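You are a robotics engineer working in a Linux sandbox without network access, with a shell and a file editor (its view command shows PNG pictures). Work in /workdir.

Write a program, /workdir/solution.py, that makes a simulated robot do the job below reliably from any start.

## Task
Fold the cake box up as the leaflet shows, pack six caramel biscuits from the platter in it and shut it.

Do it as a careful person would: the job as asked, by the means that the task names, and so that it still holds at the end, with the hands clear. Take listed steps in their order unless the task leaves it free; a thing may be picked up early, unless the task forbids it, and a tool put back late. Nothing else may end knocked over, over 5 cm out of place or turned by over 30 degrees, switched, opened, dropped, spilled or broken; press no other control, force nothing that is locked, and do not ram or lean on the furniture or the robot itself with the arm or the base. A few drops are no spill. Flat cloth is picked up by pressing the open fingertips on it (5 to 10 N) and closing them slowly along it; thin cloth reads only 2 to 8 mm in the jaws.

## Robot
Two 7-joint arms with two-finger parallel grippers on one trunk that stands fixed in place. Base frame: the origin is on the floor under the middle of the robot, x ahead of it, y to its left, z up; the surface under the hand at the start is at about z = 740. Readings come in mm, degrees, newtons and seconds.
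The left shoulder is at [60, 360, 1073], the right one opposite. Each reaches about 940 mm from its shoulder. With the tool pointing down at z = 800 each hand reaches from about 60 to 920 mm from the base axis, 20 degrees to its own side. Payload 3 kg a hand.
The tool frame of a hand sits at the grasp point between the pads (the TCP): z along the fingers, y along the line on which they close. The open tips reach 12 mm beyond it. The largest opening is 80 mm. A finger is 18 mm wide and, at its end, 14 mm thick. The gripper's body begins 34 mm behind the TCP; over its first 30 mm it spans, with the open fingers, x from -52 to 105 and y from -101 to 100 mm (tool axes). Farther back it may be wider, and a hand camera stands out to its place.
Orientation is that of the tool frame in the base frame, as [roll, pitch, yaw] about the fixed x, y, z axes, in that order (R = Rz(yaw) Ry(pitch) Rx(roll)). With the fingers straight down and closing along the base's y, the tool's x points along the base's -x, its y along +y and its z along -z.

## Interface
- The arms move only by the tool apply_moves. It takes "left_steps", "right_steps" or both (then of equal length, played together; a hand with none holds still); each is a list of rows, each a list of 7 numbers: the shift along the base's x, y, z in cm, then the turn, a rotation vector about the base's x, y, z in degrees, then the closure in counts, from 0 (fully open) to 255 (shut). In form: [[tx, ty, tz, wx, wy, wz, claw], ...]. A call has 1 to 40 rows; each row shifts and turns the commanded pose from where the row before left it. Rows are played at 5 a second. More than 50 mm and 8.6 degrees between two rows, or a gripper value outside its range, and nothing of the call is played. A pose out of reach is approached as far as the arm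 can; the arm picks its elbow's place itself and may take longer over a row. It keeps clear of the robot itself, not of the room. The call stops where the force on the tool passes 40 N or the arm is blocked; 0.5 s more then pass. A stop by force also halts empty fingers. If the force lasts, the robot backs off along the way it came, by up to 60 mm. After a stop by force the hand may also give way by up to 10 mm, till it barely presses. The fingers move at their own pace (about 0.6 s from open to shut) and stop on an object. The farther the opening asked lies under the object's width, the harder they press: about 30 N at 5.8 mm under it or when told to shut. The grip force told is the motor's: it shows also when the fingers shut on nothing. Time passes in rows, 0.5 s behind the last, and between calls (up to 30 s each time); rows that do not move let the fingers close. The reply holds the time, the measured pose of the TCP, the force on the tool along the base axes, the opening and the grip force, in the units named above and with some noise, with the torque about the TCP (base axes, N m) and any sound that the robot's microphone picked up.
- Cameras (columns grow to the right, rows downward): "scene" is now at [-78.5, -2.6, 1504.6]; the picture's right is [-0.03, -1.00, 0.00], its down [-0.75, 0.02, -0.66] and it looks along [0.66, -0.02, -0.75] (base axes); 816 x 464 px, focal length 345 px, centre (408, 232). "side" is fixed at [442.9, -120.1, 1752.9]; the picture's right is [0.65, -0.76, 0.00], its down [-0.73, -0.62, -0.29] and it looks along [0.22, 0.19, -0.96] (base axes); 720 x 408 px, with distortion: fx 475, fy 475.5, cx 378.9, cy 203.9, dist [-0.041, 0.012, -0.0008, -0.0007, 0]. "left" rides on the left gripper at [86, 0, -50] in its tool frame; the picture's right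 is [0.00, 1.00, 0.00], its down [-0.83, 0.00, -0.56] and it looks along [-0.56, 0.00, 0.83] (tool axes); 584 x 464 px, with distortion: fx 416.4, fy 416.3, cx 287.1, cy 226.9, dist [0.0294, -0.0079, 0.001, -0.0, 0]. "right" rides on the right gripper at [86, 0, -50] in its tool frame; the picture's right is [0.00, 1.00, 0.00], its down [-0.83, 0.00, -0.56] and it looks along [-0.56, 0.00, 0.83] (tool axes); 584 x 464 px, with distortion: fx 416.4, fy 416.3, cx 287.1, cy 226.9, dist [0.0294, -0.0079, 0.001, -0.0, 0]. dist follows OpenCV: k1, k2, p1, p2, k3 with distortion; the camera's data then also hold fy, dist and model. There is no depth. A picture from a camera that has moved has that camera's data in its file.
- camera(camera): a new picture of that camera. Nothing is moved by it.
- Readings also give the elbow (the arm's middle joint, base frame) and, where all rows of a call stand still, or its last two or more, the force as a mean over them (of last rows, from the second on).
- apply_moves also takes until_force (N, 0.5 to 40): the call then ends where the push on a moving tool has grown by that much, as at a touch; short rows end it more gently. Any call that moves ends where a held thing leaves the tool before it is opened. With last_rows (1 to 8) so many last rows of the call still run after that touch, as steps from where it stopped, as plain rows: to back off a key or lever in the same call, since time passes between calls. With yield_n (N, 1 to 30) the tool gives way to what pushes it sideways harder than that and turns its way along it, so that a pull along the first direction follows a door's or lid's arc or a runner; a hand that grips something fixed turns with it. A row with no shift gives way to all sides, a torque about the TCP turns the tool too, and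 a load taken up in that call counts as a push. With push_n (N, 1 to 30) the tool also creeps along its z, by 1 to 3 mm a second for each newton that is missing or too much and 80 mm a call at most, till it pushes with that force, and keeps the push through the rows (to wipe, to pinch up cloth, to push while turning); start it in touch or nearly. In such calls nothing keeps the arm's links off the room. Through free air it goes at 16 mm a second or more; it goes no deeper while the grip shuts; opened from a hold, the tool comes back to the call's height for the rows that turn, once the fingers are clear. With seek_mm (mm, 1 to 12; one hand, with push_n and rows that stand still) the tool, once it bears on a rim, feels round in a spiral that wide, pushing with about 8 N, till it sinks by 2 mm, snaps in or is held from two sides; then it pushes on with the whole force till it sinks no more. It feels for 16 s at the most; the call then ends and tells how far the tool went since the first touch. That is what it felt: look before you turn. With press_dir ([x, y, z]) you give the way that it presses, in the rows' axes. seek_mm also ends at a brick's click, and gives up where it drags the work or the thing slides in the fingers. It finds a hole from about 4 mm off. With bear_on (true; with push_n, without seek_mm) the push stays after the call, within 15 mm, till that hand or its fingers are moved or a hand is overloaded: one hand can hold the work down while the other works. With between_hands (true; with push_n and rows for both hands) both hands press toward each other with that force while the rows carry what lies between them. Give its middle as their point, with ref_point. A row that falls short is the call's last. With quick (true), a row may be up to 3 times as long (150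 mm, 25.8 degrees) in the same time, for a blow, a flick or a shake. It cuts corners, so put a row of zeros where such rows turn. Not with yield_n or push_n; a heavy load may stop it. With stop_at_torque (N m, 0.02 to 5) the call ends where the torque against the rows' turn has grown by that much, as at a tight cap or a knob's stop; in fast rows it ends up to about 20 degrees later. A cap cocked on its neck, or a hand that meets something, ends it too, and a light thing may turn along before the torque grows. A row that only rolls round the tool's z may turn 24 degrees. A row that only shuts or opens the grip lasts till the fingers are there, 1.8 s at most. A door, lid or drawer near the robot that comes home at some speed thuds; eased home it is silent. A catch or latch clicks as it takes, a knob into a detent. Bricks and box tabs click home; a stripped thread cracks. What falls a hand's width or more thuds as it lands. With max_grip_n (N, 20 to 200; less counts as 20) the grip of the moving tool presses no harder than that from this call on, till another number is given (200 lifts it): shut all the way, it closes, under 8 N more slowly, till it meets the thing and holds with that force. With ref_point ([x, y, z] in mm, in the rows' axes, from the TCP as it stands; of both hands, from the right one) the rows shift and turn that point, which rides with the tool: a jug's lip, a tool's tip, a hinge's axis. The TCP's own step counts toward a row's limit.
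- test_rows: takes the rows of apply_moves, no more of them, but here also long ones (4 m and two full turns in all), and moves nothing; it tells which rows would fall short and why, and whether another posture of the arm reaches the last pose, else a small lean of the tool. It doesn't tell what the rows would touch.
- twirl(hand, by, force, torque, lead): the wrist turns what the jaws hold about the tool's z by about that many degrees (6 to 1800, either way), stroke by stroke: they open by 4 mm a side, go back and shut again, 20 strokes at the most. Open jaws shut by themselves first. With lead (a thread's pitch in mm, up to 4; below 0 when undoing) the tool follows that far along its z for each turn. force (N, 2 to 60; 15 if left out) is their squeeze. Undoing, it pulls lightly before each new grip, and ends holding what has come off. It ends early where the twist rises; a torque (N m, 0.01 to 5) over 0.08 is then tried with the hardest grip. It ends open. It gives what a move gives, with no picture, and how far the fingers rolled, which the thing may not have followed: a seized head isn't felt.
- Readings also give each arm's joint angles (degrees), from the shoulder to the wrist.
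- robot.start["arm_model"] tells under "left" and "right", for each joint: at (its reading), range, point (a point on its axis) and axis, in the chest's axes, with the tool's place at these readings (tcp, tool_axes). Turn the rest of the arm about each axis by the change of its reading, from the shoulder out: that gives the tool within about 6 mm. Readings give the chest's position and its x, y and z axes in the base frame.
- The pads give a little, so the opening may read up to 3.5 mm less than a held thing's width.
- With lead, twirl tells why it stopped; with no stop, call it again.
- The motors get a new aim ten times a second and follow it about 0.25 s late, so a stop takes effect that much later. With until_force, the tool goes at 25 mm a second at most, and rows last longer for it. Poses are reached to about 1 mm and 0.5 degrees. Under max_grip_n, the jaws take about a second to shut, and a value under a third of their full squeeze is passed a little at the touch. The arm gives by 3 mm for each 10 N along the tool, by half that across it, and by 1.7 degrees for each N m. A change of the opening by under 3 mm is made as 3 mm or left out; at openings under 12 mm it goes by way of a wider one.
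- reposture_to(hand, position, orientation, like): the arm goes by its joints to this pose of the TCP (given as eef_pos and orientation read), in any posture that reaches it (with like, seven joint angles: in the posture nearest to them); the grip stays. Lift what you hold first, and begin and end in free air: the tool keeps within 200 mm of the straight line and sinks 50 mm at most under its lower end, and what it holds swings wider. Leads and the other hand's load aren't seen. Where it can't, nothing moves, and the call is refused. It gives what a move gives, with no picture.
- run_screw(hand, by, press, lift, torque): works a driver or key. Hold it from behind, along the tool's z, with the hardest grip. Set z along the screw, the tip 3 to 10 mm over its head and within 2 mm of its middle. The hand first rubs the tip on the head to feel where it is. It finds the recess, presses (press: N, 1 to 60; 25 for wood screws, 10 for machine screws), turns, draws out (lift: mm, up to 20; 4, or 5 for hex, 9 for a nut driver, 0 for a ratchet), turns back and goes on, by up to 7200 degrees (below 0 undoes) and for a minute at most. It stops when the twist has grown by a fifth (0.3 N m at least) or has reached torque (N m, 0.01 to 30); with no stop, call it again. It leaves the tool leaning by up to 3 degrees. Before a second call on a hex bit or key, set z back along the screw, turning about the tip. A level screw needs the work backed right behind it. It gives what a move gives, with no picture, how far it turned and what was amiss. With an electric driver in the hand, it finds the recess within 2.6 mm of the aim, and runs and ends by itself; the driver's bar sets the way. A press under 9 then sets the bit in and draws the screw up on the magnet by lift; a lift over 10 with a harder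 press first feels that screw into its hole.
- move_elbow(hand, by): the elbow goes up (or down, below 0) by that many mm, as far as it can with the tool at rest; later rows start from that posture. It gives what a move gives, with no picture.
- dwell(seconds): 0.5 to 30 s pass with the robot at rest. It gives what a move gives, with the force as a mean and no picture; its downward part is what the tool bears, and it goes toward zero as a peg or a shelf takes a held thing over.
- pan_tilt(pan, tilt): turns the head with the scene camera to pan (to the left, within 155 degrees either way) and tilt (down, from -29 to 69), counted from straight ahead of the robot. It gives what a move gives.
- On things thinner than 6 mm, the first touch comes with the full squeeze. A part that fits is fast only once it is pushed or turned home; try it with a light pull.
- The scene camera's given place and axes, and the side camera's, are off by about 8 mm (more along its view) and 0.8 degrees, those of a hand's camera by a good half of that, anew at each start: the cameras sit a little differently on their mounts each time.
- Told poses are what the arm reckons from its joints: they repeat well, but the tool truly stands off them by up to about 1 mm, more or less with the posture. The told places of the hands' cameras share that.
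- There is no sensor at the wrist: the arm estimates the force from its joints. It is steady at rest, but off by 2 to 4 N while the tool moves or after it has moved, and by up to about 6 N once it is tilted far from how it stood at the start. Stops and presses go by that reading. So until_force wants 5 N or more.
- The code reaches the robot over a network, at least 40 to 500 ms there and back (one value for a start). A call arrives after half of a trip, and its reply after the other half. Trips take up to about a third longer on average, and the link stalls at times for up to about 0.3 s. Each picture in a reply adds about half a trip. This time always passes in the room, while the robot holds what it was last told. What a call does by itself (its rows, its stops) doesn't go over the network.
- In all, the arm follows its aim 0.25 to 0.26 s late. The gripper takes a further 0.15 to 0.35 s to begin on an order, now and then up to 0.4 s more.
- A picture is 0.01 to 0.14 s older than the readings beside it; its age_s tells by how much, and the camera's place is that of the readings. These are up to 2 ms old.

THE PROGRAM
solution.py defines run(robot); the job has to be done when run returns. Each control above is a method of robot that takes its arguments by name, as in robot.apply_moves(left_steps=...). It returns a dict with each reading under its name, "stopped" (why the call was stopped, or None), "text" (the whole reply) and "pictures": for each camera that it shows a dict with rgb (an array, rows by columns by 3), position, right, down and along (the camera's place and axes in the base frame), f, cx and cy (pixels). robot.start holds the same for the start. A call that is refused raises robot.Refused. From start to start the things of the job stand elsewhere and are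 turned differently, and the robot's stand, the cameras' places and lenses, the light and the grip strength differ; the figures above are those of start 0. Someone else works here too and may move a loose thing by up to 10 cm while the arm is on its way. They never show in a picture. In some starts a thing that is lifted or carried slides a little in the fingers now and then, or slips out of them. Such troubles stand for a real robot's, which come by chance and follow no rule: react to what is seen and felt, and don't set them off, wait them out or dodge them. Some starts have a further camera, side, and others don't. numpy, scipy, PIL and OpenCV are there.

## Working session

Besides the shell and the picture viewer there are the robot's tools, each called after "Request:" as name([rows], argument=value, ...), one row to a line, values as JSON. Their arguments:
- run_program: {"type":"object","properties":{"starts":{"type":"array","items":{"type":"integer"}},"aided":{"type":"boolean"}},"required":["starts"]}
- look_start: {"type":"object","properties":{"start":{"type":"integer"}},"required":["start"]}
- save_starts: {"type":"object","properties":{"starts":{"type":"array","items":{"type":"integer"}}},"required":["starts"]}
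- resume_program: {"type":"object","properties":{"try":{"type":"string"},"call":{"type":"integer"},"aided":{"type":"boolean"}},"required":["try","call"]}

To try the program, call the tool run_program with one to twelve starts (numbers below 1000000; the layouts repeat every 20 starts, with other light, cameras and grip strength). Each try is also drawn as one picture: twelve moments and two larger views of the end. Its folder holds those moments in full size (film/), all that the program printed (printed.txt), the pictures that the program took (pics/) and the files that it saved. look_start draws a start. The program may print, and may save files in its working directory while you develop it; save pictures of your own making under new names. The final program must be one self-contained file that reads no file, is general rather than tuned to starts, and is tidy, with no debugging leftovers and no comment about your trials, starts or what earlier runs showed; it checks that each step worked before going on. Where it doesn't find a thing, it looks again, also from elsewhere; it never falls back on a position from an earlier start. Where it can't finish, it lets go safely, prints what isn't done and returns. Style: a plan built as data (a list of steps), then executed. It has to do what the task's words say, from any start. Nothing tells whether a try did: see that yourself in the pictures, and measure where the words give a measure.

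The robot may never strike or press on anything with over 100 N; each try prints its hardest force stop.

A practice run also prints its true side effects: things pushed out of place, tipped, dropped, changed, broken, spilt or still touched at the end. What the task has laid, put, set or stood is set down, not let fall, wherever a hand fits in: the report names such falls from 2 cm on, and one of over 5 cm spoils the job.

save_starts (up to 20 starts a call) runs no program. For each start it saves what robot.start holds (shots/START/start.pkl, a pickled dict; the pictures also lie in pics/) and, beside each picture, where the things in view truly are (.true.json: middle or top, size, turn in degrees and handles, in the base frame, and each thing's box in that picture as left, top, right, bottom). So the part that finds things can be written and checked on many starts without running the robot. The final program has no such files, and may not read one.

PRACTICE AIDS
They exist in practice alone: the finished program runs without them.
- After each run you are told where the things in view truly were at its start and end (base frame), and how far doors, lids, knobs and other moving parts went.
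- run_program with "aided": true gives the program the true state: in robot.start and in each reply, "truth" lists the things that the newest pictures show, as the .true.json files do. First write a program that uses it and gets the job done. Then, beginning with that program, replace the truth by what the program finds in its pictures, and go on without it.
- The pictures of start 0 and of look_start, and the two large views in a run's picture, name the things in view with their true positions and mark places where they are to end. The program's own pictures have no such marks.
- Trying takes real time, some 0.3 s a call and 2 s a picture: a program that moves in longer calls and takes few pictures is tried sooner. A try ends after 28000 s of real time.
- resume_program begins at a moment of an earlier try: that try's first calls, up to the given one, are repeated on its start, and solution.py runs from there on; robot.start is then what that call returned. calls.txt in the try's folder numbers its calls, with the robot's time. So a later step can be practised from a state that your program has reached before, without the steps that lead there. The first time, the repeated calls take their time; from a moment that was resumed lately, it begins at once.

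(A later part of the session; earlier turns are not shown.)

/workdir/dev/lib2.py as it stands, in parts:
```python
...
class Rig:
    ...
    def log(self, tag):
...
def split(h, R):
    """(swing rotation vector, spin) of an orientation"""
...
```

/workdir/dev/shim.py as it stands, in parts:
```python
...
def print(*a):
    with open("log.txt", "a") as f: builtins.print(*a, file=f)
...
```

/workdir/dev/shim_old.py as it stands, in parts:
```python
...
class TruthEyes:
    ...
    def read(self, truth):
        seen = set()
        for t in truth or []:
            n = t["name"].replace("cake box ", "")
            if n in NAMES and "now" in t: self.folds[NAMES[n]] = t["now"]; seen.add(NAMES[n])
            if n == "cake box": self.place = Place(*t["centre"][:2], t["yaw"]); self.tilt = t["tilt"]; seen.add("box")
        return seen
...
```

```bash
cd /workdir; python3 - <<'E'
import re,glob,collections
rows=[]
for f in sorted(glob.glob('runs/107_start*/log.txt')):
    L=open(f).read().split('\n')
    out=[]
    for i,l in enumerate(L):
        if l.startswith(' survey grip'):
            seq=[]
            for m in L[i+3:i+14]:
                r=re.search(r'\[(\d+)\] apply R\[\s*(\S+)\s+(\S+)\s+(\S+?)\s*\].* w(\S+) g(\S+)',m)
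                if not r: break
                seq.append(f"{r[5]}" + (f"/{r[6]}" if float(r[6])>0.5 else "")+('X' if 'crash' in m else '')+('^' if float(r[4])>20 else ''))
                if float(r[4])>20 or 'crash' in m: break
            out.append(' '.join(seq))
    print(f[5:17]); print('   '+'\n   '.join(out))
E
```

```text
107_start309
   46.7 45.8 45.8 44.8 44.5/2.3 44.3/5.2 44.3/4.8^
   46.9 46.0 45.0 45.0 44.1/0.9 33.6/0.6X
   46.7 46.2 45.0 45.0 44.3 44.1/4.0 44.1/4.5^
   46.9 46.0 46.0 45.0 43.7X
   46.7 45.8 45.8 44.8 44.6/3.4 44.6/3.2^
   46.7 46.7 45.4 44.8/1.2 44.6/3.8 44.6/3.8^
107_start310
   46.6^
   46.6 46.6 45.6 45.2 44.2 43.9/2.0 43.9/7.1 43.5/6.5^
   46.6 46.6 45.9 44.5 44.2/2.2 44.2/3.2 44.2/3.6^
   46.9 45.9 45.9 44.9 44.5/3.1 44.5/3.2^
   47.6 46.2 45.2 45.2 44.5/12.8 44.5X
   46.9 46.2 45.2 44.5/1.3 44.5/3.5 44.5/3.3^
   46.6 46.6 45.6 44.5 44.2/2.8 43.9/9.2 44.2/4.1 42.8^
   46.9 45.9 45.2/0.6 44.9 43.9 43.9/3.2 43.9/3.5^
107_start320
   47.0 45.9 45.1 45.1 34.4X
   47.0 45.9 45.9 45.1 44.4/1.1 44.0/2.3 44.0/5.5 44.0/5.6^
   47.0 46.2 45.5 44.4 44.4 44.0/3.8 44.0/3.4^
   47.0 45.9 45.9 45.1 44.4 44.0/3.1 44.0/3.3^
   47.0 45.9 45.9 45.1 44.8/1.5 44.4/4.3 44.4/4.0^
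   
   47.0 46.2 45.5 44.8/1.1 44.4X
   45.9^
107_start321
   47.2 46.1 46.1 45.0 44.6/2.1 44.6/6.1 44.6/4.9^
   46.8 46.8 45.7 45.0 44.6/2.8 44.6/5.1 44.6/4.7^
   47.5 46.4 45.4 44.6/1.1 44.6/2.6 44.3/5.8 42.5^
   47.5 46.8/1.0 46.1/2.9 45.7/8.9 46.1/4.3 46.1/4.2^
   46.8 46.1 46.1 45.0 43.9 43.9/1.6 43.6/5.7 41.8^
   46.8 46.8 45.7 44.6 43.9/1.2 43.9/3.2 43.9/2.8^
   46.8 46.1 46.1 45.0 44.3/1.8 44.3/2.6 44.3/5.6 44.3/5.2 44.3/5.5^
   47.2 46.1 45.7 44.6 44.6/2.2 44.3/6.1 44.3/5.3^
107_start322
   47.0 45.9 45.9 44.8 44.0 43.7/2.8 43.7/7.5 43.7/7.2^
   46.6 46.2 45.5 44.4 44.0 44.0/2.8 44.0/6.3 44.0/6.1^
   47.0 45.9 45.9 44.8 44.0/1.0 44.0/3.2 44.0/3.2^
   47.0 46.2 45.5 44.8/1.6 44.8/2.9 44.8/6.0 44.8/5.7^
   46.6 46.6 45.9 44.8/1.1 44.8/2.8 44.4/3.0 44.4/6.4 44.4/6.5^
   47.4 45.9 45.9 44.8 44.4/3.0 44.4/7.3 44.4/6.2^
107_start323
   47.0 46.0 46.0 44.3 44.1 43.9/2.4 43.8/5.3 43.8/4.8^
   46.8 46.1 45.1 44.9 44.8/2.4 44.7/5.3 44.7/5.0^
   46.7 46.7 45.7 44.8 44.4/1.4 44.3/2.9 44.2/5.1 44.2/4.6^
   46.6 46.6 45.5 44.7/1.1 44.6/2.2 44.5/4.5 44.5/5.0^
   47.5 46.5 45.5 44.7 44.6/1.5 44.5/4.9 44.5/4.7^
   47.0 46.0 45.0 45.0 34.2X
107_start324
   47.0 45.9 45.9 44.8/1.2 44.8/3.7 44.8/4.4^
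   46.6 46.6 45.9 44.8 44.4/3.2 44.4/2.5^
   47.0 45.9 45.1 45.1 44.8/3.1 44.8/3.3^
   46.6 45.9 45.9 44.8 44.0/0.7 44.0/3.6 44.0/3.8^
   47.0 45.9 45.9 45.1 44.8/3.5 44.8/2.8^
   46.6 45.9 45.9 44.8 44.0/0.7 43.7/3.9 43.7/3.7^
107_start325
   46.6 46.6 45.8 44.9/0.6 44.7/2.3 44.7/6.3 44.7/6.3^
   46.6 46.6 45.8 44.9 44.7/1.9 44.5/5.7 44.3/4.9^
   47.0 46.0 46.0 44.9 44.7/1.9 44.5/5.7 44.3/5.7^
   47.0 46.0 44.9 44.9 44.1 43.9/2.7 43.7/5.5 43.7/6.1^
   46.6 46.6 45.8 44.7 44.3/1.1 44.1/2.5 44.1/5.3 44.1/5.5 44.1/5.4^
   47.0 46.0 46.0 44.9 44.5/1.9 44.5/4.6 42.8^
   46.8 46.0 46.0 44.9 44.1 44.1/2.5 43.9/5.2 43.9/5.8^
107_start326
   47.6 46.6 45.6 44.9/0.6 44.5/2.2 44.5/5.2 44.5/5.4^
   46.6 46.2 45.2 45.2 44.5/3.1 43.5X^
   47.6 46.6 45.6 44.9/1.1 44.9/2.1 44.5/5.6 44.5/4.9^
   46.6 46.6 45.6 44.5 44.2/1.5 44.2/2.0 44.2/4.8 42.2^
   46.9 45.9 45.9 44.9 44.2 43.9/3.1 42.8X
   46.9 45.9 45.6 44.5 43.9/0.8 43.9/2.2 43.9/5.3 43.9/5.4^
   46.6 45.6 45.6 44.5 44.2/1.8 44.2/2.8 43.9/5.3 43.9/4.9^
107_start327
   46.6 46.6 45.1 45.1 44.0 43.9/1.8 43.7/6.7 43.7/6.3^
   46.8 46.8 45.7 45.1 44.9/4.2 44.9/4.1^
   46.8 45.7 45.7 44.9 44.5/2.0 44.4/4.7 44.4/4.4^
   46.9 46.1 45.7 44.9 44.5/1.3 44.4/4.2 44.4/4.5^
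   46.9 46.1 46.1 45.1/0.6 44.0 44.0/1.9 43.9/6.0 43.9/6.3^
   46.9 45.7 45.7 44.7/1.1 44.7/2.0 44.5/4.4 44.5/4.6^
107_start328
   47.0 45.8 46.1 45.1 44.9/2.4 44.6/3.4 44.6/6.4 44.6/6.0^
   46.8 46.6 46.1 45.1 44.4 41.8/3.1X
   46.8 45.8 45.8 44.9 44.6/2.4 44.4/2.7 44.4/6.6 44.4/6.5^
   47.0 46.1 46.1 45.1 44.6/1.9 44.4/5.3 44.4/4.5^
   47.0 46.6 45.6 44.6 44.4/2.8 44.4/3.7 44.4/3.8^
   47.0 46.1 46.1 45.1 44.6/2.5 44.6/6.4 44.6/6.0^
107_start331
   47.0 46.5 45.6 44.5 43.7/20.4 43.7/20.8^
   46.8 46.5 45.4 44.8/1.3 44.5/1.8 44.5/4.6 44.5/3.9^
   46.5 46.2 45.1 45.1 44.0 44.0/1.5 43.7/4.7 43.7/4.4^
   46.8 46.5 45.4 44.8/0.9 44.8/2.2 44.8/3.9 44.8/4.2^
   46.8 46.5 45.4 44.5 44.2 44.2/2.4 44.0/3.6 44.0/4.0^
   46.8 45.9 45.9 44.8/0.7 44.8/2.0 44.8/4.6 44.8/3.9^
```

```bash
cd /workdir; ls; ls src dev; wc -l src/*; cat src/2_arms.py
```

```text
__pycache__
dev
pics
runs
shots
solution.py
src
start0
v
dev:
B
L
LL
P
X
build.py
colours.py
dry.py
e1.py
ed.py
edges.py
fake.py
hyp.py
layouts.py
lib0.py
lib1.py
lib2.py
lint.py
m0.pkl
mk9.py
reach.py
sheet.py
shim.py
shim_old.py
src_bak_0930
src_bak_1140
src_bak_1300
state.py
steps.py
sub.py
t1.py
t10.py
t11.py
t12.py
t13.py
t14.py
t15.py
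t16.py
t17.py
t18.py
t19.py
t2.py
t20.py
t3.py
t4.py
t5.py
t6.py
t7.py
t8.py
t9.py
vis.py
vt.py
x.py
x0.py
x0_120.py
x0_125.py
x0_136.py
x0_137.py
x0_203.py
x0_203b.py
x0_309.py
x0_310.py
x1.py
x2.py
x3.py
x4.py
x5.py
x6.py
x7.py
x8.py
x9.py
x_all.py

src:
1_geometry.py
2_arms.py
3a_blank.py
3b_vision.py
4_steps.py
5_plan.py
  137 src/1_geometry.py
  271 src/2_arms.py
  136 src/3a_blank.py
  393 src/3b_vision.py
  460 src/4_steps.py
  130 src/5_plan.py
 1527 total
# --------------------------------------------------------------------------
# The arms
# --------------------------------------------------------------------------

def angle_about(axis, old, new):
    """The turns about an axis that take vectors to others."""
    along = (old @ axis) * (new @ axis)
    return np.degrees(np.arctan2(np.cross(old, new) @ axis, (old * new).sum(-1) - along))


def two_turns(outer, inner, old, new, branch):
    """The turns about two square axes that take vectors to others (NaN if none)."""
    a, b = (new @ outer)[..., None], (old @ inner)[..., None]
    rest = (new * new).sum(-1, keepdims=True) - a * a - b * b
    middle = a * outer + b * inner + branch * np.sqrt(np.where(rest > 0, rest, np.nan)) * np.cross(outer, inner)
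    return angle_about(outer, middle, new), angle_about(inner, old, middle)


class Arm:
    """Kinematics of one arm, used to choose where its elbow goes."""

    def __init__(self, start, hand):
        model = start["arm_model"][hand]
        chest = np.array(start["chest axes"]).T
        self.outward = OUTWARD[hand]
        self.zero, self.range = vec(*model["at"]), np.array(model["range"], float)
        self.points = np.array(model["point"]) @ chest.T + start["chest position"]
        self.axes = unit(np.array(model["axis"]) @ chest.T)
        self.tcp = chest @ model["tcp"] + start["chest position"]
        self.tool = chest @ np.array(model["tool_axes"]).T
        self.shoulder = self.points[0]

    def spin(self, joint, angles):
        return Rotation.from_rotvec(np.nan_to_num(angles)[:, None] * self.axes[joint], degrees=True)

    def postures(self, pose):
        """Joint readings that reach a pose, and how far out each has its elbow."""
        shoulder, elbow, wrist, flange = self.points[[0, 3, 4, 6]]
        axes = self.axes
        roll = np.arange(*self.range[6], 1.0) - self.zero[6]
        tool = Rotation.from_matrix(pose.axes @ self.tool.T)
        hand = tool * self.spin(6, -roll)
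        reach = pose.point + tool.apply(flange - self.tcp) + hand.apply(wrist - flange) - shoulder
        fore, upper = wrist - elbow, shoulder - elbow
        cosine = fore @ fore + upper @ upper - (reach * reach).sum(1)
        cosine /= 2 * np.linalg.norm(fore) * np.linalg.norm(upper)
        bent = angle_about(axes[3], fore, upper)
        bend = bent - np.sign(bent) * np.degrees(np.arccos(np.where(np.abs(cosine) < 1, cosine, np.nan)))
        to_shoulder = self.spin(3, -bend).apply(upper) - fore
        line = unit(reach)
        left = unit(np.cross(EZ, line))
        found, swivels = [], []
        for wrist_branch in (-1, 1):
            q5, q6 = two_turns(axes[4], axes[5], hand.inv().apply(-reach), to_shoulder, wrist_branch)
            arm = hand * (self.spin(3, bend) * self.spin(4, q5) * self.spin(5, q6)).inv()
            out = arm.apply(-upper)
            swivel = np.arctan2(self.outward * (out * left).sum(1), (out * np.cross(line, left)).sum(1))
            for shoulder_branch in (-1, 1):
                q1, q2 = two_turns(axes[0], axes[1], axes[2], arm.apply(axes[2]), shoulder_branch)
                rest = (self.spin(0, q1) * self.spin(1, q2)).inv() * arm
                q3 = angle_about(axes[2], axes[3], rest.apply(axes[3]))
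                found.append(np.column_stack([q1, q2, q3, bend, q5, q6, roll]) + self.zero)
                swivels.append(np.degrees(swivel))
        low, high = self.range.T
        joints = (np.vstack(found) - low) % 360 + low
        valid = (joints < high).all(1)
        return joints[valid], np.concatenate(swivels)[valid]

    def posture(self, pose, elbow):
        """An easy posture for a pose, with the elbow about so many degrees out."""
        joints, swivels = self.postures(pose)
        if not len(joints):
            raise Trouble("a pose is out of reach")
        room = np.minimum(joints - self.range[:, 0], self.range[:, 1] - joints)
        cost = (np.abs(swivels - elbow) + 2 * np.maximum(0, 18 - room).sum(1)
                + 0.1 * np.abs(joints[:, [2, 4]]).sum(1) + 30 * (joints[:, 1] < 0))
        return joints[cost.argmin()]


class Hands:
    """Moves both hands through poses that are given in `frame`."""

    CRUISE = 165.0

    def __init__(self, robot):
        self.robot = robot
        self.readings = robot.start
        self.arms = {hand: Arm(robot.start, hand) for hand in HANDS}
        self.frame = Place(0.0, 0.0, 0.0)
        self.aims = {hand: self.measured(hand, min(80.0, self.width(hand))) for hand in HANDS}
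        self.clicks = 0
        self.last_flown = "right"

    def width(self, hand):
        return self.readings[hand + "_width"]

    def force(self, hand):
        return vec(*self.readings[hand + "_contact_force"])

    def grip(self, hand):
        return self.readings[hand + "_gripper_force"]

    def holds(self, hand):
        return self.grip(hand) > 2 and self.width(hand) > 1.5

    def measured(self, hand, opening):
        axes = Rotation.from_euler("xyz", self.readings[hand + "_orientation"], degrees=True).as_matrix()
        return Pose(vec(*self.readings[hand + "_eef_pos"]), axes, opening)

    def here(self, hand):
        return self.frame.local_pose(self.aims[hand])

    def call(self, control, **arguments):
        try:
            self.readings = getattr(self.robot, control)(**arguments)
        except self.robot.Refused as refusal:
            self.give_up_aims(HANDS, f"a move was refused: {refusal}")
        self.clicks += self.readings["text"].count("click")
        if self.readings["stopped"]:
            self.give_up_aims(HANDS, f"a move was stopped: {self.readings['stopped']}")

    def give_up_aims(self, hands, why):
        for hand in hands:
            self.aims[hand] = self.measured(hand, self.aims[hand].opening)
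        raise Trouble(why)

    def rows(self, paths, pace):
        """The rows that take hands along their paths together, and for each row the pose that it heads for."""
        aims, rows, legs = dict(self.aims), {hand: [] for hand in paths}, []
        for leg in range(max(map(len, paths.values()))):
            goals = {hand: self.frame.world_pose(path[min(leg, len(path) - 1)]) for hand, path in paths.items()}
            moves = {hand: (goal.point - aims[hand].point, turn_between(aims[hand].axes, goal.axes))
                     for hand, goal in goals.items()}
            count = max(1, *(math.ceil(max(np.linalg.norm(way) / pace, np.linalg.norm(twist) / 8.0))
                             for way, twist in moves.values()))
            for hand, (way, twist) in moves.items():
                for opening in np.linspace(aims[hand].opening, goals[hand].opening, count + 1)[1:]:
                    rows[hand].append(vec(*(way / count / 10), *(twist / count), 255 * (1 - opening / 80)).tolist())
            aims.update(goals)
            legs += [leg] * count
        return rows, legs

    def go(self, pace=40.0, rest=0, grip=None, touch=None, laden=False, **paths):
        """Move hands together, each to a pose or along a list of them.

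        A row is at most `pace` long; `rest` rows without motion follow. A flap that slides off
        a finger is told as a thing that left the tool: only a `laden` hand gives up at that."""
        paths = {hand: [path] if isinstance(path, Pose) else path for hand, path in paths.items()}
        rows, legs = self.rows(paths, pace)
        options = {name: value for name, value in (("max_grip_n", grip), ("until_force", touch)) if value}
        for hand, steps in rows.items():
            steps += [[0.0] * 6 + steps[-1][6:]] * rest
            self.aims[hand] = self.frame.world_pose(paths[hand][-1])
        for first in range(0, len(legs) + rest, 40):
            try:
                self.call("apply_moves", **options,
                          **{hand + "_steps": steps[first:first + 40] for hand, steps in rows.items()})
            except Trouble as trouble:
                slid = re.search(r"row (\d+).*left the tool", str(trouble))
                if laden or not slid:
                    raise
                leg = legs[:first + int(slid[1])][-1]
                self.go(pace, rest, grip, touch, **{hand: path[leg:] or path[-1:] for hand, path in paths.items()})
                return
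        for hand in paths:
            miss = np.linalg.norm(self.measured(hand, 0).point - self.aims[hand].point)
            if miss > 5 + 0.6 * np.linalg.norm(self.force(hand)):
                self.give_up_aims([hand], f"the {hand} hand fell short by {miss:.0f} mm")

    def wait(self, seconds):
        if seconds:
            self.call("dwell", seconds=seconds)

    def fly(self, hand, pose, elbow=25.0):
        """Rise, then go by the joints to the cruising height over a pose."""
        if self.here(hand).point[2] < self.CRUISE - 10:
            self.go(**{hand: raised(self.here(hand), self.CRUISE)})
        goal = self.frame.world_pose(raised(pose, self.CRUISE))
        if np.linalg.norm([goal.point - self.aims[hand].point, turn_between(self.aims[hand].axes, goal.axes)]) > 4:
            self.call("reposture_to", hand=hand, position=goal.point.tolist(),
                      orientation=Rotation.from_matrix(goal.axes).as_euler("xyz", degrees=True).tolist(),
                      like=self.arms[hand].posture(goal, elbow).tolist())
            self.aims[hand], self.last_flown = self.measured(hand, self.aims[hand].opening), hand
        if abs(self.aims[hand].opening - pose.opening) > 1:
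            self.jaws(hand, pose.opening)

    def pose_both(self, poses):
        """Fly both hands to poses of the room, first the one that went in last; else the other way round."""
        first, second = sorted(HANDS, key=lambda hand: hand != self.last_flown)
        try:
            self.fly(first, self.frame.local_pose(poses[first]))
        except Trouble as trouble:
            print(f"the {first} hand has to wait: {trouble}")
            first, second = second, first
            self.fly(first, self.frame.local_pose(poses[first]))
        self.fly(second, self.frame.local_pose(poses[second]))

    def park(self):
        self.pose_both({hand: Pose(vec(450, 40 + 500 * side, TABLE + 260), aim(0), 80.0)
                        for hand, side in OUTWARD.items()})

    def reach(self, hand, pose):
        self.fly(hand, pose)
        self.go(**{hand: pose})

    def jaws(self, hand, opening, grip=None):
        self.go(rest=3, grip=grip, **{hand: shift(self.here(hand), opening=opening)})

    def nip(self, hand, openings, force):
        """Try ever narrower openings till the grip has some force. The jaws make no fine steps, so each starts wider."""
        for opening in openings:
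            self.go(rest=2, grip=20, **{hand: [shift(self.here(hand), opening=opening + by) for by in (4, 0)]})
            if self.grip(hand) > force:
                return
        raise Trouble("nothing is between the pads")

    def feel(self, hand, pose):
        """Come down slowly to a pose; a touch just short of it counts as being there."""
        try:
            self.go(pace=2.4, touch=7, **{hand: pose})
        except Trouble:
            if np.linalg.norm(self.here(hand).point - pose.point) > 7:
                raise

    def pressing(self, hand, pose, depth):
        """An aim so far under a pose on the card that the hand bears on it without creeping."""
        home = unit((self.frame.local(self.arms[hand].shoulder) - pose.point) * [1, 1, 0])
        return shift(pose, depth * (home / 3 - EZ))

    def press(self, hand, pose, force):
        """Bear on the card at a pose with about the given force."""
        unloaded, depth = self.force(hand)[2], force / 3
        for _ in range(4):
            self.go(pace=4, rest=1, **{hand: self.pressing(hand, pose, depth)})
            lack = force - (self.force(hand)[2] - unloaded)
            if abs(lack) < 2.5:
                return
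            depth += np.clip(lack / 2.4, -3, 5)
        if lack > force / 2:
            raise Trouble("the card was not felt under the hand")

    def carry(self, hands, places, pace=15.0):
        """Take the frame through some places, and these hands along with it."""
        held = {hand: self.here(hand) for hand in hands}
        self.go(pace=pace, laden=True, **{hand: [self.frame.local_pose(place.world_pose(pose)) for place in places]
                                          for hand, pose in held.items()})
        self.frame = places[-1]

    def back_off(self):
        """Set down and let go what is held, and draw both hands out and up; last the one that steadies the tray."""
        for hand in sorted(HANDS, key=lambda hand: self.holds(hand) and self.width(hand) < 6):
            if self.here(hand).point[2] < self.CRUISE - 10:
                for move in (self.set_down, self.release, self.withdraw):
                    try:
                        move(hand)
                    except Trouble as trouble:
                        print(f"while backing off: {trouble}")

    def set_down(self, hand):
        if self.holds(hand) and self.width(hand) > 30:
            self.feel(hand, shift(self.here(hand), (TIP + 6 - self.here(hand).point[2]) * EZ))

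    def release(self, hand):
        if self.holds(hand):
            self.jaws(hand, min(80, self.width(hand) + 10))

    def withdraw(self, hand):
        out = shift(self.here(hand), -60 * self.here(hand).axes[:, 2])
        self.go(pace=15, grip=200, **{hand: [out, raised(out, self.CRUISE)]})
```

```bash
cd /workdir; cat src/4_steps.py
```

```text
# --------------------------------------------------------------------------
# Moving the box
# --------------------------------------------------------------------------

def drag(job, goal):
    """Slide the blank over the table, under one hand at each end."""
    hands = job.hands
    pins = {"left": standing(0, 250, CARD, aim(0, (20 if hands.frame.x < 540 else -12) * EX)),
            "right": standing(0, -179, CARD, aim(90, 12 * EY))}
    job.approach(**{hand: shift(pin, 9 * EZ) for hand, pin in pins.items()})
    start = hands.frame
    hands.go(pace=4, **{hand: hands.pressing(hand, pin, 3.5) for hand, pin in pins.items()})
    hands.carry(HANDS, [start.toward(goal, share) for share in np.linspace(0, 1.08, 7)[1:]], pace=8)
    hands.go(**{hand: shift(hands.here(hand), 100 * EZ) for hand in HANDS})


def pinch_side(job, hand, side, y, lean=15, height=20):
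    """Take a side wall between the pads, which also stands it upright."""
    toward = OUTWARD[hand]
    job.approach(**{hand: at((side * SIDE, y, height), aim(-90 * toward, lean * toward * EY), 44)})
    job.hands.jaws(hand, 0)
    if not 1.5 < job.hands.width(hand) < 6:
        raise Trouble("the side wall is not between the pads")


def let_go(hands, hand, opening=30):
    hands.jaws(hand, opening)
    hands.go(**{hand: shift(hands.here(hand), -90 * hands.here(hand).axes[:, 2])})


def carry(job, goal):
    """Move the tray by its far side wall, just clear of the table."""
    hands = job.hands
    pinch_side(job, "left", FAR, 30, lean=10)
    start = hands.frame
    hands.go(left=shift(hands.here("left"), 3 * EZ))
    hands.carry(["left"], [start.toward(goal, share) for share in np.linspace(0, 1, 13)[1:]])
    hands.go(left=shift(hands.here("left"), -4 * EZ))
    let_go(hands, "left")


def push_inland(job, way):
    """Slide the shut box from the table's edge, with two fingertips on its near side."""
    start = at((-SIDE - 20, 0, 22), aim(0), 60)
    job.approach(right=start)
    job.hands.go(pace=5, right=shift(start, (way + 10) * EX))
    job.hands.go(pace=20, right=[shift(start, (way - 10) * EX), shift(start, (way - 10) * EX + 80 * EZ)])
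    job.hands.frame = Place(*job.hands.frame.world(way * EX)[:2], job.hands.frame.yaw)


# --------------------------------------------------------------------------
# Folding
# --------------------------------------------------------------------------

def pusher(out, lean, aside=np.zeros(3)):
    """Tool axes for pushing a flap that points `out`: leant that way, jaws along the crease."""
    return aim(bearing(out), aside, lean * out)


def sweep(hinge, out, angle, axes, length, floor=None):
    """The pose of a shut hand that has pushed a flap up to an angle from beneath."""
    normal, along = EZ * cos(angle) - out * sin(angle), out * cos(angle) + EZ * sin(angle)
    root, finger, corners = vec(*hinge) - CARD / 2 * normal, axes[:, 2], tip_corners(axes, 0)
    if finger @ normal < 0:     # the flap's edge rides on the side of the fingers
        tip = root + length * along + 12 * finger - FINGER_HALF * np.sign(axes[2, 0]) * axes[:, 0]
    else:                       # their tips bear on its face
        tip = root + (length - 12) * along - normal * (corners @ normal).max()
    if floor is not None:
        tip += finger * max(0, floor - tip[2] - corners[:, 2].min()) / finger[2]
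    return at(tip, axes)


def lever_far_side(job):
    """Pin the far side to the table and tip the rest up about its crease."""
    hands = job.hands
    pin = standing(106, 60, CARD, aim(180, 20 * EX))

    def hook(angle):
        point = (SIDE - 213 * cos(angle), -65, 213 * sin(angle))
        return at(point, aim(180, -(45 + max(0, angle) / 3) * EX), spot=(FINGER_HALF, 0))

    def yielding(angle):
        if angle > 35:
            return hands.pressing("left", pin, ramp(angle, [35, 50], [1.5, 6]))
        return shift(hands.pressing("left", pin, 1.5), 25 * math.tan(math.radians(35 - max(angle, 0))) * EZ)

    job.approach(left=shift(pin, 9 * EZ), right=shift(hook(-4), -35 * EX))
    hands.go(pace=5, left=hands.pressing("left", pin, 6), right=hook(-4))
    hands.go(rest=8, right=[hook(angle) for angle in range(-4, 61, 4)])
    angles = np.linspace(60, -4, 17)
    hands.go(left=[yielding(angle) for angle in angles], right=[hook(angle) for angle in angles])
    hands.go(left=shift(hands.here("left"), 60 * EZ), right=shift(hook(-4), -35 * EX))


def fold_side(job, side, top, dwell):
    """Hold the base down and sweep a side wall up to `top` degrees."""
    hands = job.hands
    first = min(36, job.folds["near side"]) - 12 if side == NEAR else min(36, job.folds["far side"]) - 3
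    holder, worker = HANDS if side == NEAR else HANDS[::-1]
    out, apart, over = side * EX, -side * EY, top > 90
    pin = standing(*(40 * apart - 40 * over * out)[:2], CARD, aim(bearing(out), 12 * apart))
    axes = pusher(out, 45 if side == NEAR else 40, -10 * over * apart)

    def arc(angle):
        return sweep(SIDE * out - 40 * apart + HINGE * EZ, out, angle, axes, 48.1, None if side == NEAR else 1.5)

    beside = shift(arc(first), 25 * out)
    job.approach(**{worker: shift(beside, 9 * EZ), holder: shift(pin, 9 * EZ)})
    hands.press(holder, pin, 18)
    hands.go(pace=5, **{worker: [beside, arc(first)]})
    hands.go(rest=4, **{worker: [arc(angle) for angle in np.linspace(first, top, round((top - first) / 6))]})
    hands.wait(dwell)
    clear = shift(arc(0.42 * top), 15 * out)
    hands.go(**{worker: [arc(angle) for angle in np.linspace(top, 0.42 * top, 8)] + [clear]})
    hands.go(**{worker: shift(clear, 60 * EZ), holder: shift(hands.here(holder), 90 * EZ)})


def fold_ears(job, end):
    """Hold the blank down at its other end and turn both ears of one end in."""
    hands = job.hands
    holder, worker = HANDS if end == FRONT else HANDS[::-1]
    pin = standing(0, 158, CARD, aim(0, 12 * EX), 80) if end == FRONT else standing(0, -150, CARD, aim(0, 12 * EX), 60)

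    def turned(side, angle):
        along, normal = vec(-side * sin(angle), end * cos(angle), 0), vec(side * cos(angle), end * sin(angle), 0)
        axes = aim(-end * (90 + side * ramp(angle, [35, 90], [55, 0])), ramp(angle, [60, 100], [4, 0]) * normal)
        finger = np.sign(axes[:, 1] @ (along if angle < 90 else -side * EX))
        edge = -np.sign(axes[:, 0] @ (normal if angle < 90 else end * EY))
        point = vec(side * 91, end * 91, 13) + 34 * along + CARD / 2 * normal
        return at(point, axes, 64, (FINGER_HALF * edge, 32 * finger))

    job.approach(**{holder: shift(pin, 9 * EZ)})
    hands.press(holder, pin, 16)
    for side in (FAR, NEAR):
        beside = shift(turned(side, 0), 22 * side * EX)
        hands.fly(worker, beside)
        hands.go(**{worker: [beside] + [turned(side, angle) for angle in np.linspace(0, 150, 21)]})
        hands.wait(8)
        back = [turned(side, angle) for angle in np.linspace(150, 100, 7)]
        hands.go(**{worker: back + [shift(back[-1], 60 * EZ)]})


def hold_tray(job):
    """Hold the tray down by its far side wall."""
    pinch_side(job, "left", FAR, 55)
    job.hands.go(left=shift(job.hands.here("left"), -2 * EZ))


def square_near_side(job):
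    pinch_side(job, "right", NEAR, -45)
    job.hands.wait(3)
    let_go(job.hands, "right")


def lift_front_wall(job):
    """Hook under the corner of the front wall that overhangs the table's edge."""
    hands = job.hands

    def hook(angle):
        point = (-77, -WALL - 82 * cos(angle), 82 * sin(angle) - 8)
        return at(point, aim(180, -45 * EX), spot=(FINGER_HALF, -FINGER))

    hold_tray(job)
    hands.reach("right", shift(hook(-4), -30 * EX))
    hands.go(pace=8, right=hook(-4))
    hands.go(rest=5, right=[hook(angle) for angle in np.linspace(-4, 70, 13)])
    clear = shift(hook(24), -30 * EX)
    hands.go(right=[hook(angle) for angle in np.linspace(70, 24, 7)] + [clear, shift(clear, 80 * EZ)])
    let_go(hands, "left")


def astride(y, z, opening):
    """The right hand's pose with one finger on each side of the front wall."""
    return at((-10, y, z), aim(0), opening)


def roll_front_wall(hands, first):
    """With the back of one finger, stand the front wall up and roll the inner wall over the ears."""
    outer_face = (0, 18 + FINGER)

    def rising(angle):
        axes = aim(0, -25 * EY)
        along, outside = vec(0, -cos(angle), sin(angle)), vec(0, -sin(angle), -cos(angle))
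        edge = vec(-10, -WALL, HINGE) + 104 * along + CARD / 2 * outside
        return at(edge + 12 * (axes[:, 2] if angle < 65 else -along), axes, 36, outer_face)

    def rolling(angle):
        axes = aim(0, -ramp(angle, [20, 90], [25, 0]) * EY)
        along, outside = vec(0, sin(angle), cos(angle)), vec(0, -cos(angle), sin(angle))
        point = vec(-10, -WALL, 50.3) + 43 * along + outside * (CARD / 2 + max(0, FINGER * (axes[:, 1] @ outside)))
        return at(point, axes, 36, outer_face)

    hands.reach("right", shift(rising(first), -15 * EY))
    hands.go(rest=2, right=[rising(angle) for angle in np.linspace(first, 90, 10)])
    hands.go(rest=2, right=[rolling(angle) for angle in np.linspace(0, 90, 13)])


def catch_front_wall(hands):
    """Stand up a rolled wall that has sprung back: one finger bears on it while the other rides over it."""
    outside, upright = (at((-10, y, 31), aim(0, -35 * EY), opening, (0, -opening / 2))
                        for y, opening in ((-172, 52), (-WALL - CARD / 2, 40)))
    hands.reach("right", outside)
    hands.go(pace=8, rest=2, right=upright)


def lock_front_wall(job):
    """Pinch the front wall and the inner wall together, and bear down on them with the palm till the tabs click home.

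    The pinch is eased first, so that the pads can slide down the walls."""
    hands = job.hands
    hold_tray(job)
    if job.folds["wall top"] < 20:
        roll_front_wall(hands, job.folds["front wall"] - 5)
    else:
        catch_front_wall(hands)
    job.eyes.expect({"front wall": 51, "wall top": 52, "inner wall": 58})
    hands.go(pace=5, rest=2, right=[astride(-83.5, 30, 36), astride(-85, 9, 36)])
    for eased in (7.5, 6.5, 8):
        hands.go(pace=5, rest=3, right=astride(-90.5, 11, 0))
        for _ in range(10):
            if hands.width("right") > 10:
                hands.wait(1.5)
        hands.jaws("right", eased)
        hands.press("right", astride(-90.5, 6, eased), 26)
        hands.go(pace=5, rest=2, right=astride(-90.5, 11, 30))
        if hands.clicks >= TABS:
            hands.press("right", astride(-90.5, 6, 30), 25)     # seats them fully
            break
    hands.go(right=[astride(-90.5, 62, 30), astride(-150, 102, 30)])
    let_go(hands, "left")


def behind_lid(angle, length, lean, height=HINGE):
    """The left hand's pose for pushing the lid up about a crease at the back, at some height."""
    axes = aim(-90, ramp(angle, [0, 20], [-12, 0]) * EX, ramp(angle, [0, 20], [40, lean]) * EY)
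    return sweep((-40, WALL, height), EY, angle, axes, length)


def get_under_lid(job, under):
    """Hold the tray by its near side and put the left hand under the lid's overhanging corner."""
    pinch_side(job, "right", NEAR, -58, lean=28, height=35)
    job.hands.reach("left", shift(under, 40 * EY))
    job.hands.go(pace=8, left=under)


def crease_back_wall(job):
    """Raise the back wall with the lid, then lay it back to get at the lid's flaps."""
    hands, axes = job.hands, aim(-90, 15 * EX)
    arc = [behind_lid(angle, 267, ramp(angle, [40, 80], [50, 25])) for angle in np.linspace(0, 100, 21)]
    get_under_lid(job, behind_lid(-1.5, 267, 50))
    hands.go(left=arc)
    hands.wait(3)
    clear = shift(arc[3], 45 * EY)
    hands.go(left=arc[:2:-1] + [clear, standing(0, 380, 220, axes), standing(40, 180, 220, axes)])
    hands.go(left=[standing(40, WALL + 90 * cos(angle), CARD + 90 * sin(angle), axes) for angle in (60, 45, 30, 15, 4)])
    hands.press("left", standing(40, WALL + 90, CARD, axes), 15)
    hands.wait(10)
    hands.go(pace=20, left=standing(40, 180, 100, axes))
    let_go(hands, "right")


def fold_lid_flap(job, out, top, dwell):
    """Hold the lid down and sweep a wing or the tuck flap, where it overhangs the table."""
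    hands = job.hands
    side = out[0]
    holder, worker = HANDS[::-1] if side == FAR else HANDS
    if side:
        hinge, axes, elbow = (side * LID_SIDE, 280, HINGE), pusher(out, 35), 50
        pin = standing(-22 * side, 198, CARD, aim(bearing(out), -3 * EY, -16 * out))
    else:
        hinge, axes, elbow = (-35, LID_END, HINGE), pusher(out, 40, -15 * EX), 25
        pin = standing(35, 198, CARD, aim(90, 10 * EX))

    def arc(angle):
        return sweep(hinge, out, angle, axes, 40)

    beside = shift(arc(-8), 16 * out)
    job.approach({worker: elbow, holder: 40}, **{worker: shift(beside, 100 * EZ), holder: shift(pin, 9 * EZ)})
    hands.press(holder, pin, 24)
    hands.go(**{worker: beside})
    hands.go(pace=8, **{worker: arc(-8)})
    hands.go(rest=4, **{worker: [arc(angle) for angle in np.linspace(-8, top, 28)]})
    hands.wait(dwell)
    hands.go(**{worker: [arc(angle) for angle in np.linspace(top, 80, 12)] + [shift(arc(80), 10 * out + 60 * EZ)]})
    hands.go(**{holder: shift(hands.here(holder), 90 * EZ)})


# --------------------------------------------------------------------------
# Packing and shutting
# --------------------------------------------------------------------------

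HOVER = 72.0            # height of the fingertips that takes a biscuit well over the walls
ASTRIDE = 56.0          # opening for coming down round a biscuit
SPINS = np.arange(-45, 151, 7.5)    # turns of the hand that its wrist joins up
BACKSTOP = at((20, WALL + CARD / 2, 44), aim(-90, 28 * EY), 80, (-FINGER_HALF, 0))  # the left hand behind the back wall


def best_view(box, biscuit):
    """The least turn of the hand at which its camera sees a biscuit past the walls."""
    def merit(spin):
        eye = box.place.world(vec(*biscuit.middle[:2], HOVER + 62) + 86 * aim(spin)[:, 0])
        return (box.depth(eye, box.place.world(biscuit.middle + RIM * EZ + 20 * CIRCLE)) > 0).mean() - abs(spin) / 1000

    return max(SPINS, key=merit)


def best_grip(biscuit, others, view, failed):
    """A turn of the hand at which its fingers have room and meet a biscuit's rim level; the nearest to `view`."""
    def merit(spin):
        corners = biscuit.middle + tip_corners(aim(spin), ASTRIDE)
        from_walls = np.sign(beyond_walls(biscuit.middle)) * (beyond_walls(corners) - 4) - 12
        room = min(8, *from_walls, *(distances(corners, others) - BISCUIT / 2))
        uneven = BISCUIT / 2 * sin(abs(biscuit.tilt @ aim(spin)[:, 0]))
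        repeats = sum(abs(sin(spin - other)) < 0.3 for other in failed)
        return room - 2 * max(0, uneven - 4) - 15 * repeats - abs(spin - view) / 100

    return max(SPINS, key=merit)


def take_biscuit(job, biscuit):
    """Centre the open fingers over a biscuit, turn them clear of its neighbours and take it lightly by its rim."""
    hands, view = job.hands, best_view(job.eyes.box, biscuit)
    hands.fly("right", at(biscuit.middle, aim(view), ASTRIDE))
    for _ in range(5):
        guess = biscuit.middle
        hands.go(right=at((*guess[:2], HOVER), aim(view), ASTRIDE))
        biscuit, others = job.eyes.biscuit_below(guess)
        if math.dist(biscuit.middle[:2], guess[:2]) < 4:
            break
    else:
        raise Trouble("the hand could not be centred over the biscuit")
    spin = best_grip(biscuit, others, view, job.failed_grips)
    job.failed_grips.append(spin)
    hands.go(right=[at((*biscuit.middle[:2], HOVER - 8), aim(step), ASTRIDE) for step in ((view + spin) / 2, spin)])
    hands.feel("right", at(biscuit.middle - 5 * EZ, aim(spin), ASTRIDE))
    hands.nip("right", np.arange(BISCUIT + 2.5, BISCUIT - 4, -0.75), 3)
    job.failed_grips.clear()
    return biscuit, spin


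def free_spot(eyes, taken):
    """The first spot with room on it. Those filled before come last: the taken biscuit may have hidden another."""
    lying = np.vstack([eyes.packed, eyes.strays])
    room = np.minimum(distances(SPOTS, lying[distances(lying, taken[None]) > 20]), BISCUIT + 1)
    doubt = (distances(SPOTS, eyes.filled) < 7) * (20 - distances(SPOTS, taken[None]) / 20)
    return SPOTS[(room - doubt).argmax()]


def put_biscuit(hands, biscuit, spin, point, axes):
    """Carry the held biscuit over the walls, bring the fingertips down to a point and let go."""
    way = np.linspace((*biscuit.middle[:2], spin), (*point[:2], 90), 13)
    heights = np.interp(np.abs(beyond_walls(way) - 5), [50, 90], [HOVER, 48]) + sag(biscuit.tilt)
    pinch = hands.here("right").opening
    path = [at((x, y, height), aim(spin), pinch) for (x, y, spin), height in zip(way, heights)]
    hands.go(pace=20, laden=True, right=path[:1] + path + [at(point + 26 * EZ, axes, pinch)])
    hands.feel("right", at(point, axes, pinch))
    hands.jaws("right", 53)
    hands.go(pace=20, grip=200, right=at(point - 70 * axes[:, 2], axes, 53))


def pack(job):
    """Set the next biscuit down on a free spot. One that stands on its edge is only tipped over, where another lay."""
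    hands, eyes = job.hands, job.eyes
    biscuit, spin = take_biscuit(job, eyes.next_biscuit())
    job.vacant, eyes.mislaid = max(job.vacant, biscuit.middle[:2], key=beyond_walls), True
    if np.linalg.norm(biscuit.tilt) < 60:
        spot = vec(*free_spot(eyes, biscuit.middle), CARD + 5 + sag(biscuit.tilt))
        put_biscuit(hands, biscuit, spin, spot, aim(90))
        eyes.filled = np.vstack([eyes.filled, spot])
    else:
        lean = -15 if 0 < biscuit.tilt @ aim(spin)[:, 1] < 76 else 45
        put_biscuit(hands, biscuit, spin, vec(*job.vacant, PLATTER + 15), aim(90, lean * EY))
    eyes.mislaid = False


def on_lid(gape, lean=8):
    """The right hand's pose with one fingertip on the lid near its front."""
    point = (45, -47, HEIGHT + CARD / 2 + 142 * sin(gape) + max(0, FINGER * sin(lean)))
    return at(point, aim(180, lean * EY), 44, (0, -22))


def lower_lid(hands, gape):
    hands.go(rest=2, right=[on_lid(angle) for angle in np.linspace(gape, -0.4, 8)])
    hands.wait(5)
    hands.go(pace=15, right=shift(hands.here("right"), 100 * EZ))


def press_lid(job):
    job.approach(right=on_lid(job.eyes.box.gape + 4))
    lower_lid(job.hands, job.eyes.box.gape)


def tucking(gape, fold):
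    """The right hand's pose with one finger on the lid and the other on the tuck flap."""
    along, normal = vec(0, -cos(gape), sin(gape)), vec(0, sin(gape), cos(gape))
    behind, below = ramp(fold, [40, 100], [24, 35]), ramp(fold, [40, 70], [26, 18])
    crease = vec(45, WALL, HEIGHT) + LID * along
    upper = crease - behind * along + CARD / 2 * normal
    lower = (crease + below * (along * cos(fold) - normal * sin(fold))
             + CARD / 2 * (normal * cos(fold) + along * sin(fold)))
    span = upper - lower
    return at((upper + lower) / 2, aim(180, bearing((span[1], -span[2])) * EY), np.linalg.norm(span))


def take_lid(hands):
    hands.fly("right", shift(tucking(24, 40), vec(0, -90, 60)))
    hands.go(right=[shift(tucking(24, 40), vec(0, -20, 25)), shift(tucking(24, 40), 6 * EZ)])
    hands.go(pace=5, right=tucking(20, 40))


def swing_lid(job):
    """Swing the lid over with the left hand, pass it to the right one, and back up the back wall."""
    hands = job.hands

    def rising(angle):
        return behind_lid(angle, ramp(angle, [42, 60, 75, 90], [228, 205, 190, 130]), 50)

    def leaning(angle):
        return behind_lid(angle, 81, ramp(angle, [110, 150], [50, 32]), HEIGHT)

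    first = np.clip(job.folds["back wall"] - 10, -1.5, 70)
    get_under_lid(job, rising(first))
    hands.go(pace=20, left=[rising(angle) for angle in np.linspace(first, 90, 19)])
    job.eyes.expect({"back wall": 57, "lid": 27})
    hands.go(left=[leaning(angle) for angle in range(95, 131, 5)])
    hands.jaws("right", 24)
    hands.go(right=[shift(hands.here("right"), vec(0, -18, 32)), shift(hands.here("right"), vec(0, -170, 90))])
    hands.go(left=[leaning(angle) for angle in np.linspace(135, 156, 5)])
    take_lid(hands)
    hands.go(left=[shift(hands.here("left"), vec(0, 40, 30)), shift(BACKSTOP, vec(0, 25, 40)),
                   shift(BACKSTOP, 12 * EY)])
    hands.go(pace=4, left=BACKSTOP)


def catch_lid(job):
    """Bring down a lid that has sprung up. The back wall is stood up first, or the wings would land on the ears."""
    hands = job.hands
    stop = at((0, -WALL - CARD / 2, 28), aim(90, -40 * EY), 80, (-FINGER_HALF, 0))
    pin = at((20, WALL + 1, HEIGHT + 1), aim(-90, 28 * EY), 80)
    job.approach(right=shift(stop, -15 * EY), left=shift(BACKSTOP, vec(0, 50, -4)))
    hands.go(pace=4, right=stop)
    hands.go(pace=4, left=[shift(BACKSTOP, 20 * EY), shift(BACKSTOP, vec(0, 1, 6)), shift(pin, EZ)])
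    hands.press("left", pin, 16)
    hands.go(right=shift(stop, vec(0, -70, 40)))
    take_lid(hands)


def shut_lid(job, station):
    """Bring the lid over the tray, tuck its flap in behind the front wall and press it down."""
    hands = job.hands
    if job.folds["lid"] < 15:
        job.bring(station)
    (swing_lid if job.folds["lid"] < 42 else catch_lid)(job)
    hands.go(rest=2, right=[tucking(20, fold) for fold in np.linspace(40, 120, 9)])
    hands.go(rest=1, right=[tucking(gape, 120) for gape in np.linspace(20, 9.5, 7)])
    job.eyes.expect({"back wall": 55, "lid": 55})
    hands.go(pace=5, right=on_lid(9.5, -8))
    hands.go(left=shift(BACKSTOP, vec(0, 90, 90)))
    hands.go(pace=5, right=on_lid(9.5))
    lower_lid(hands, 9.5)
```

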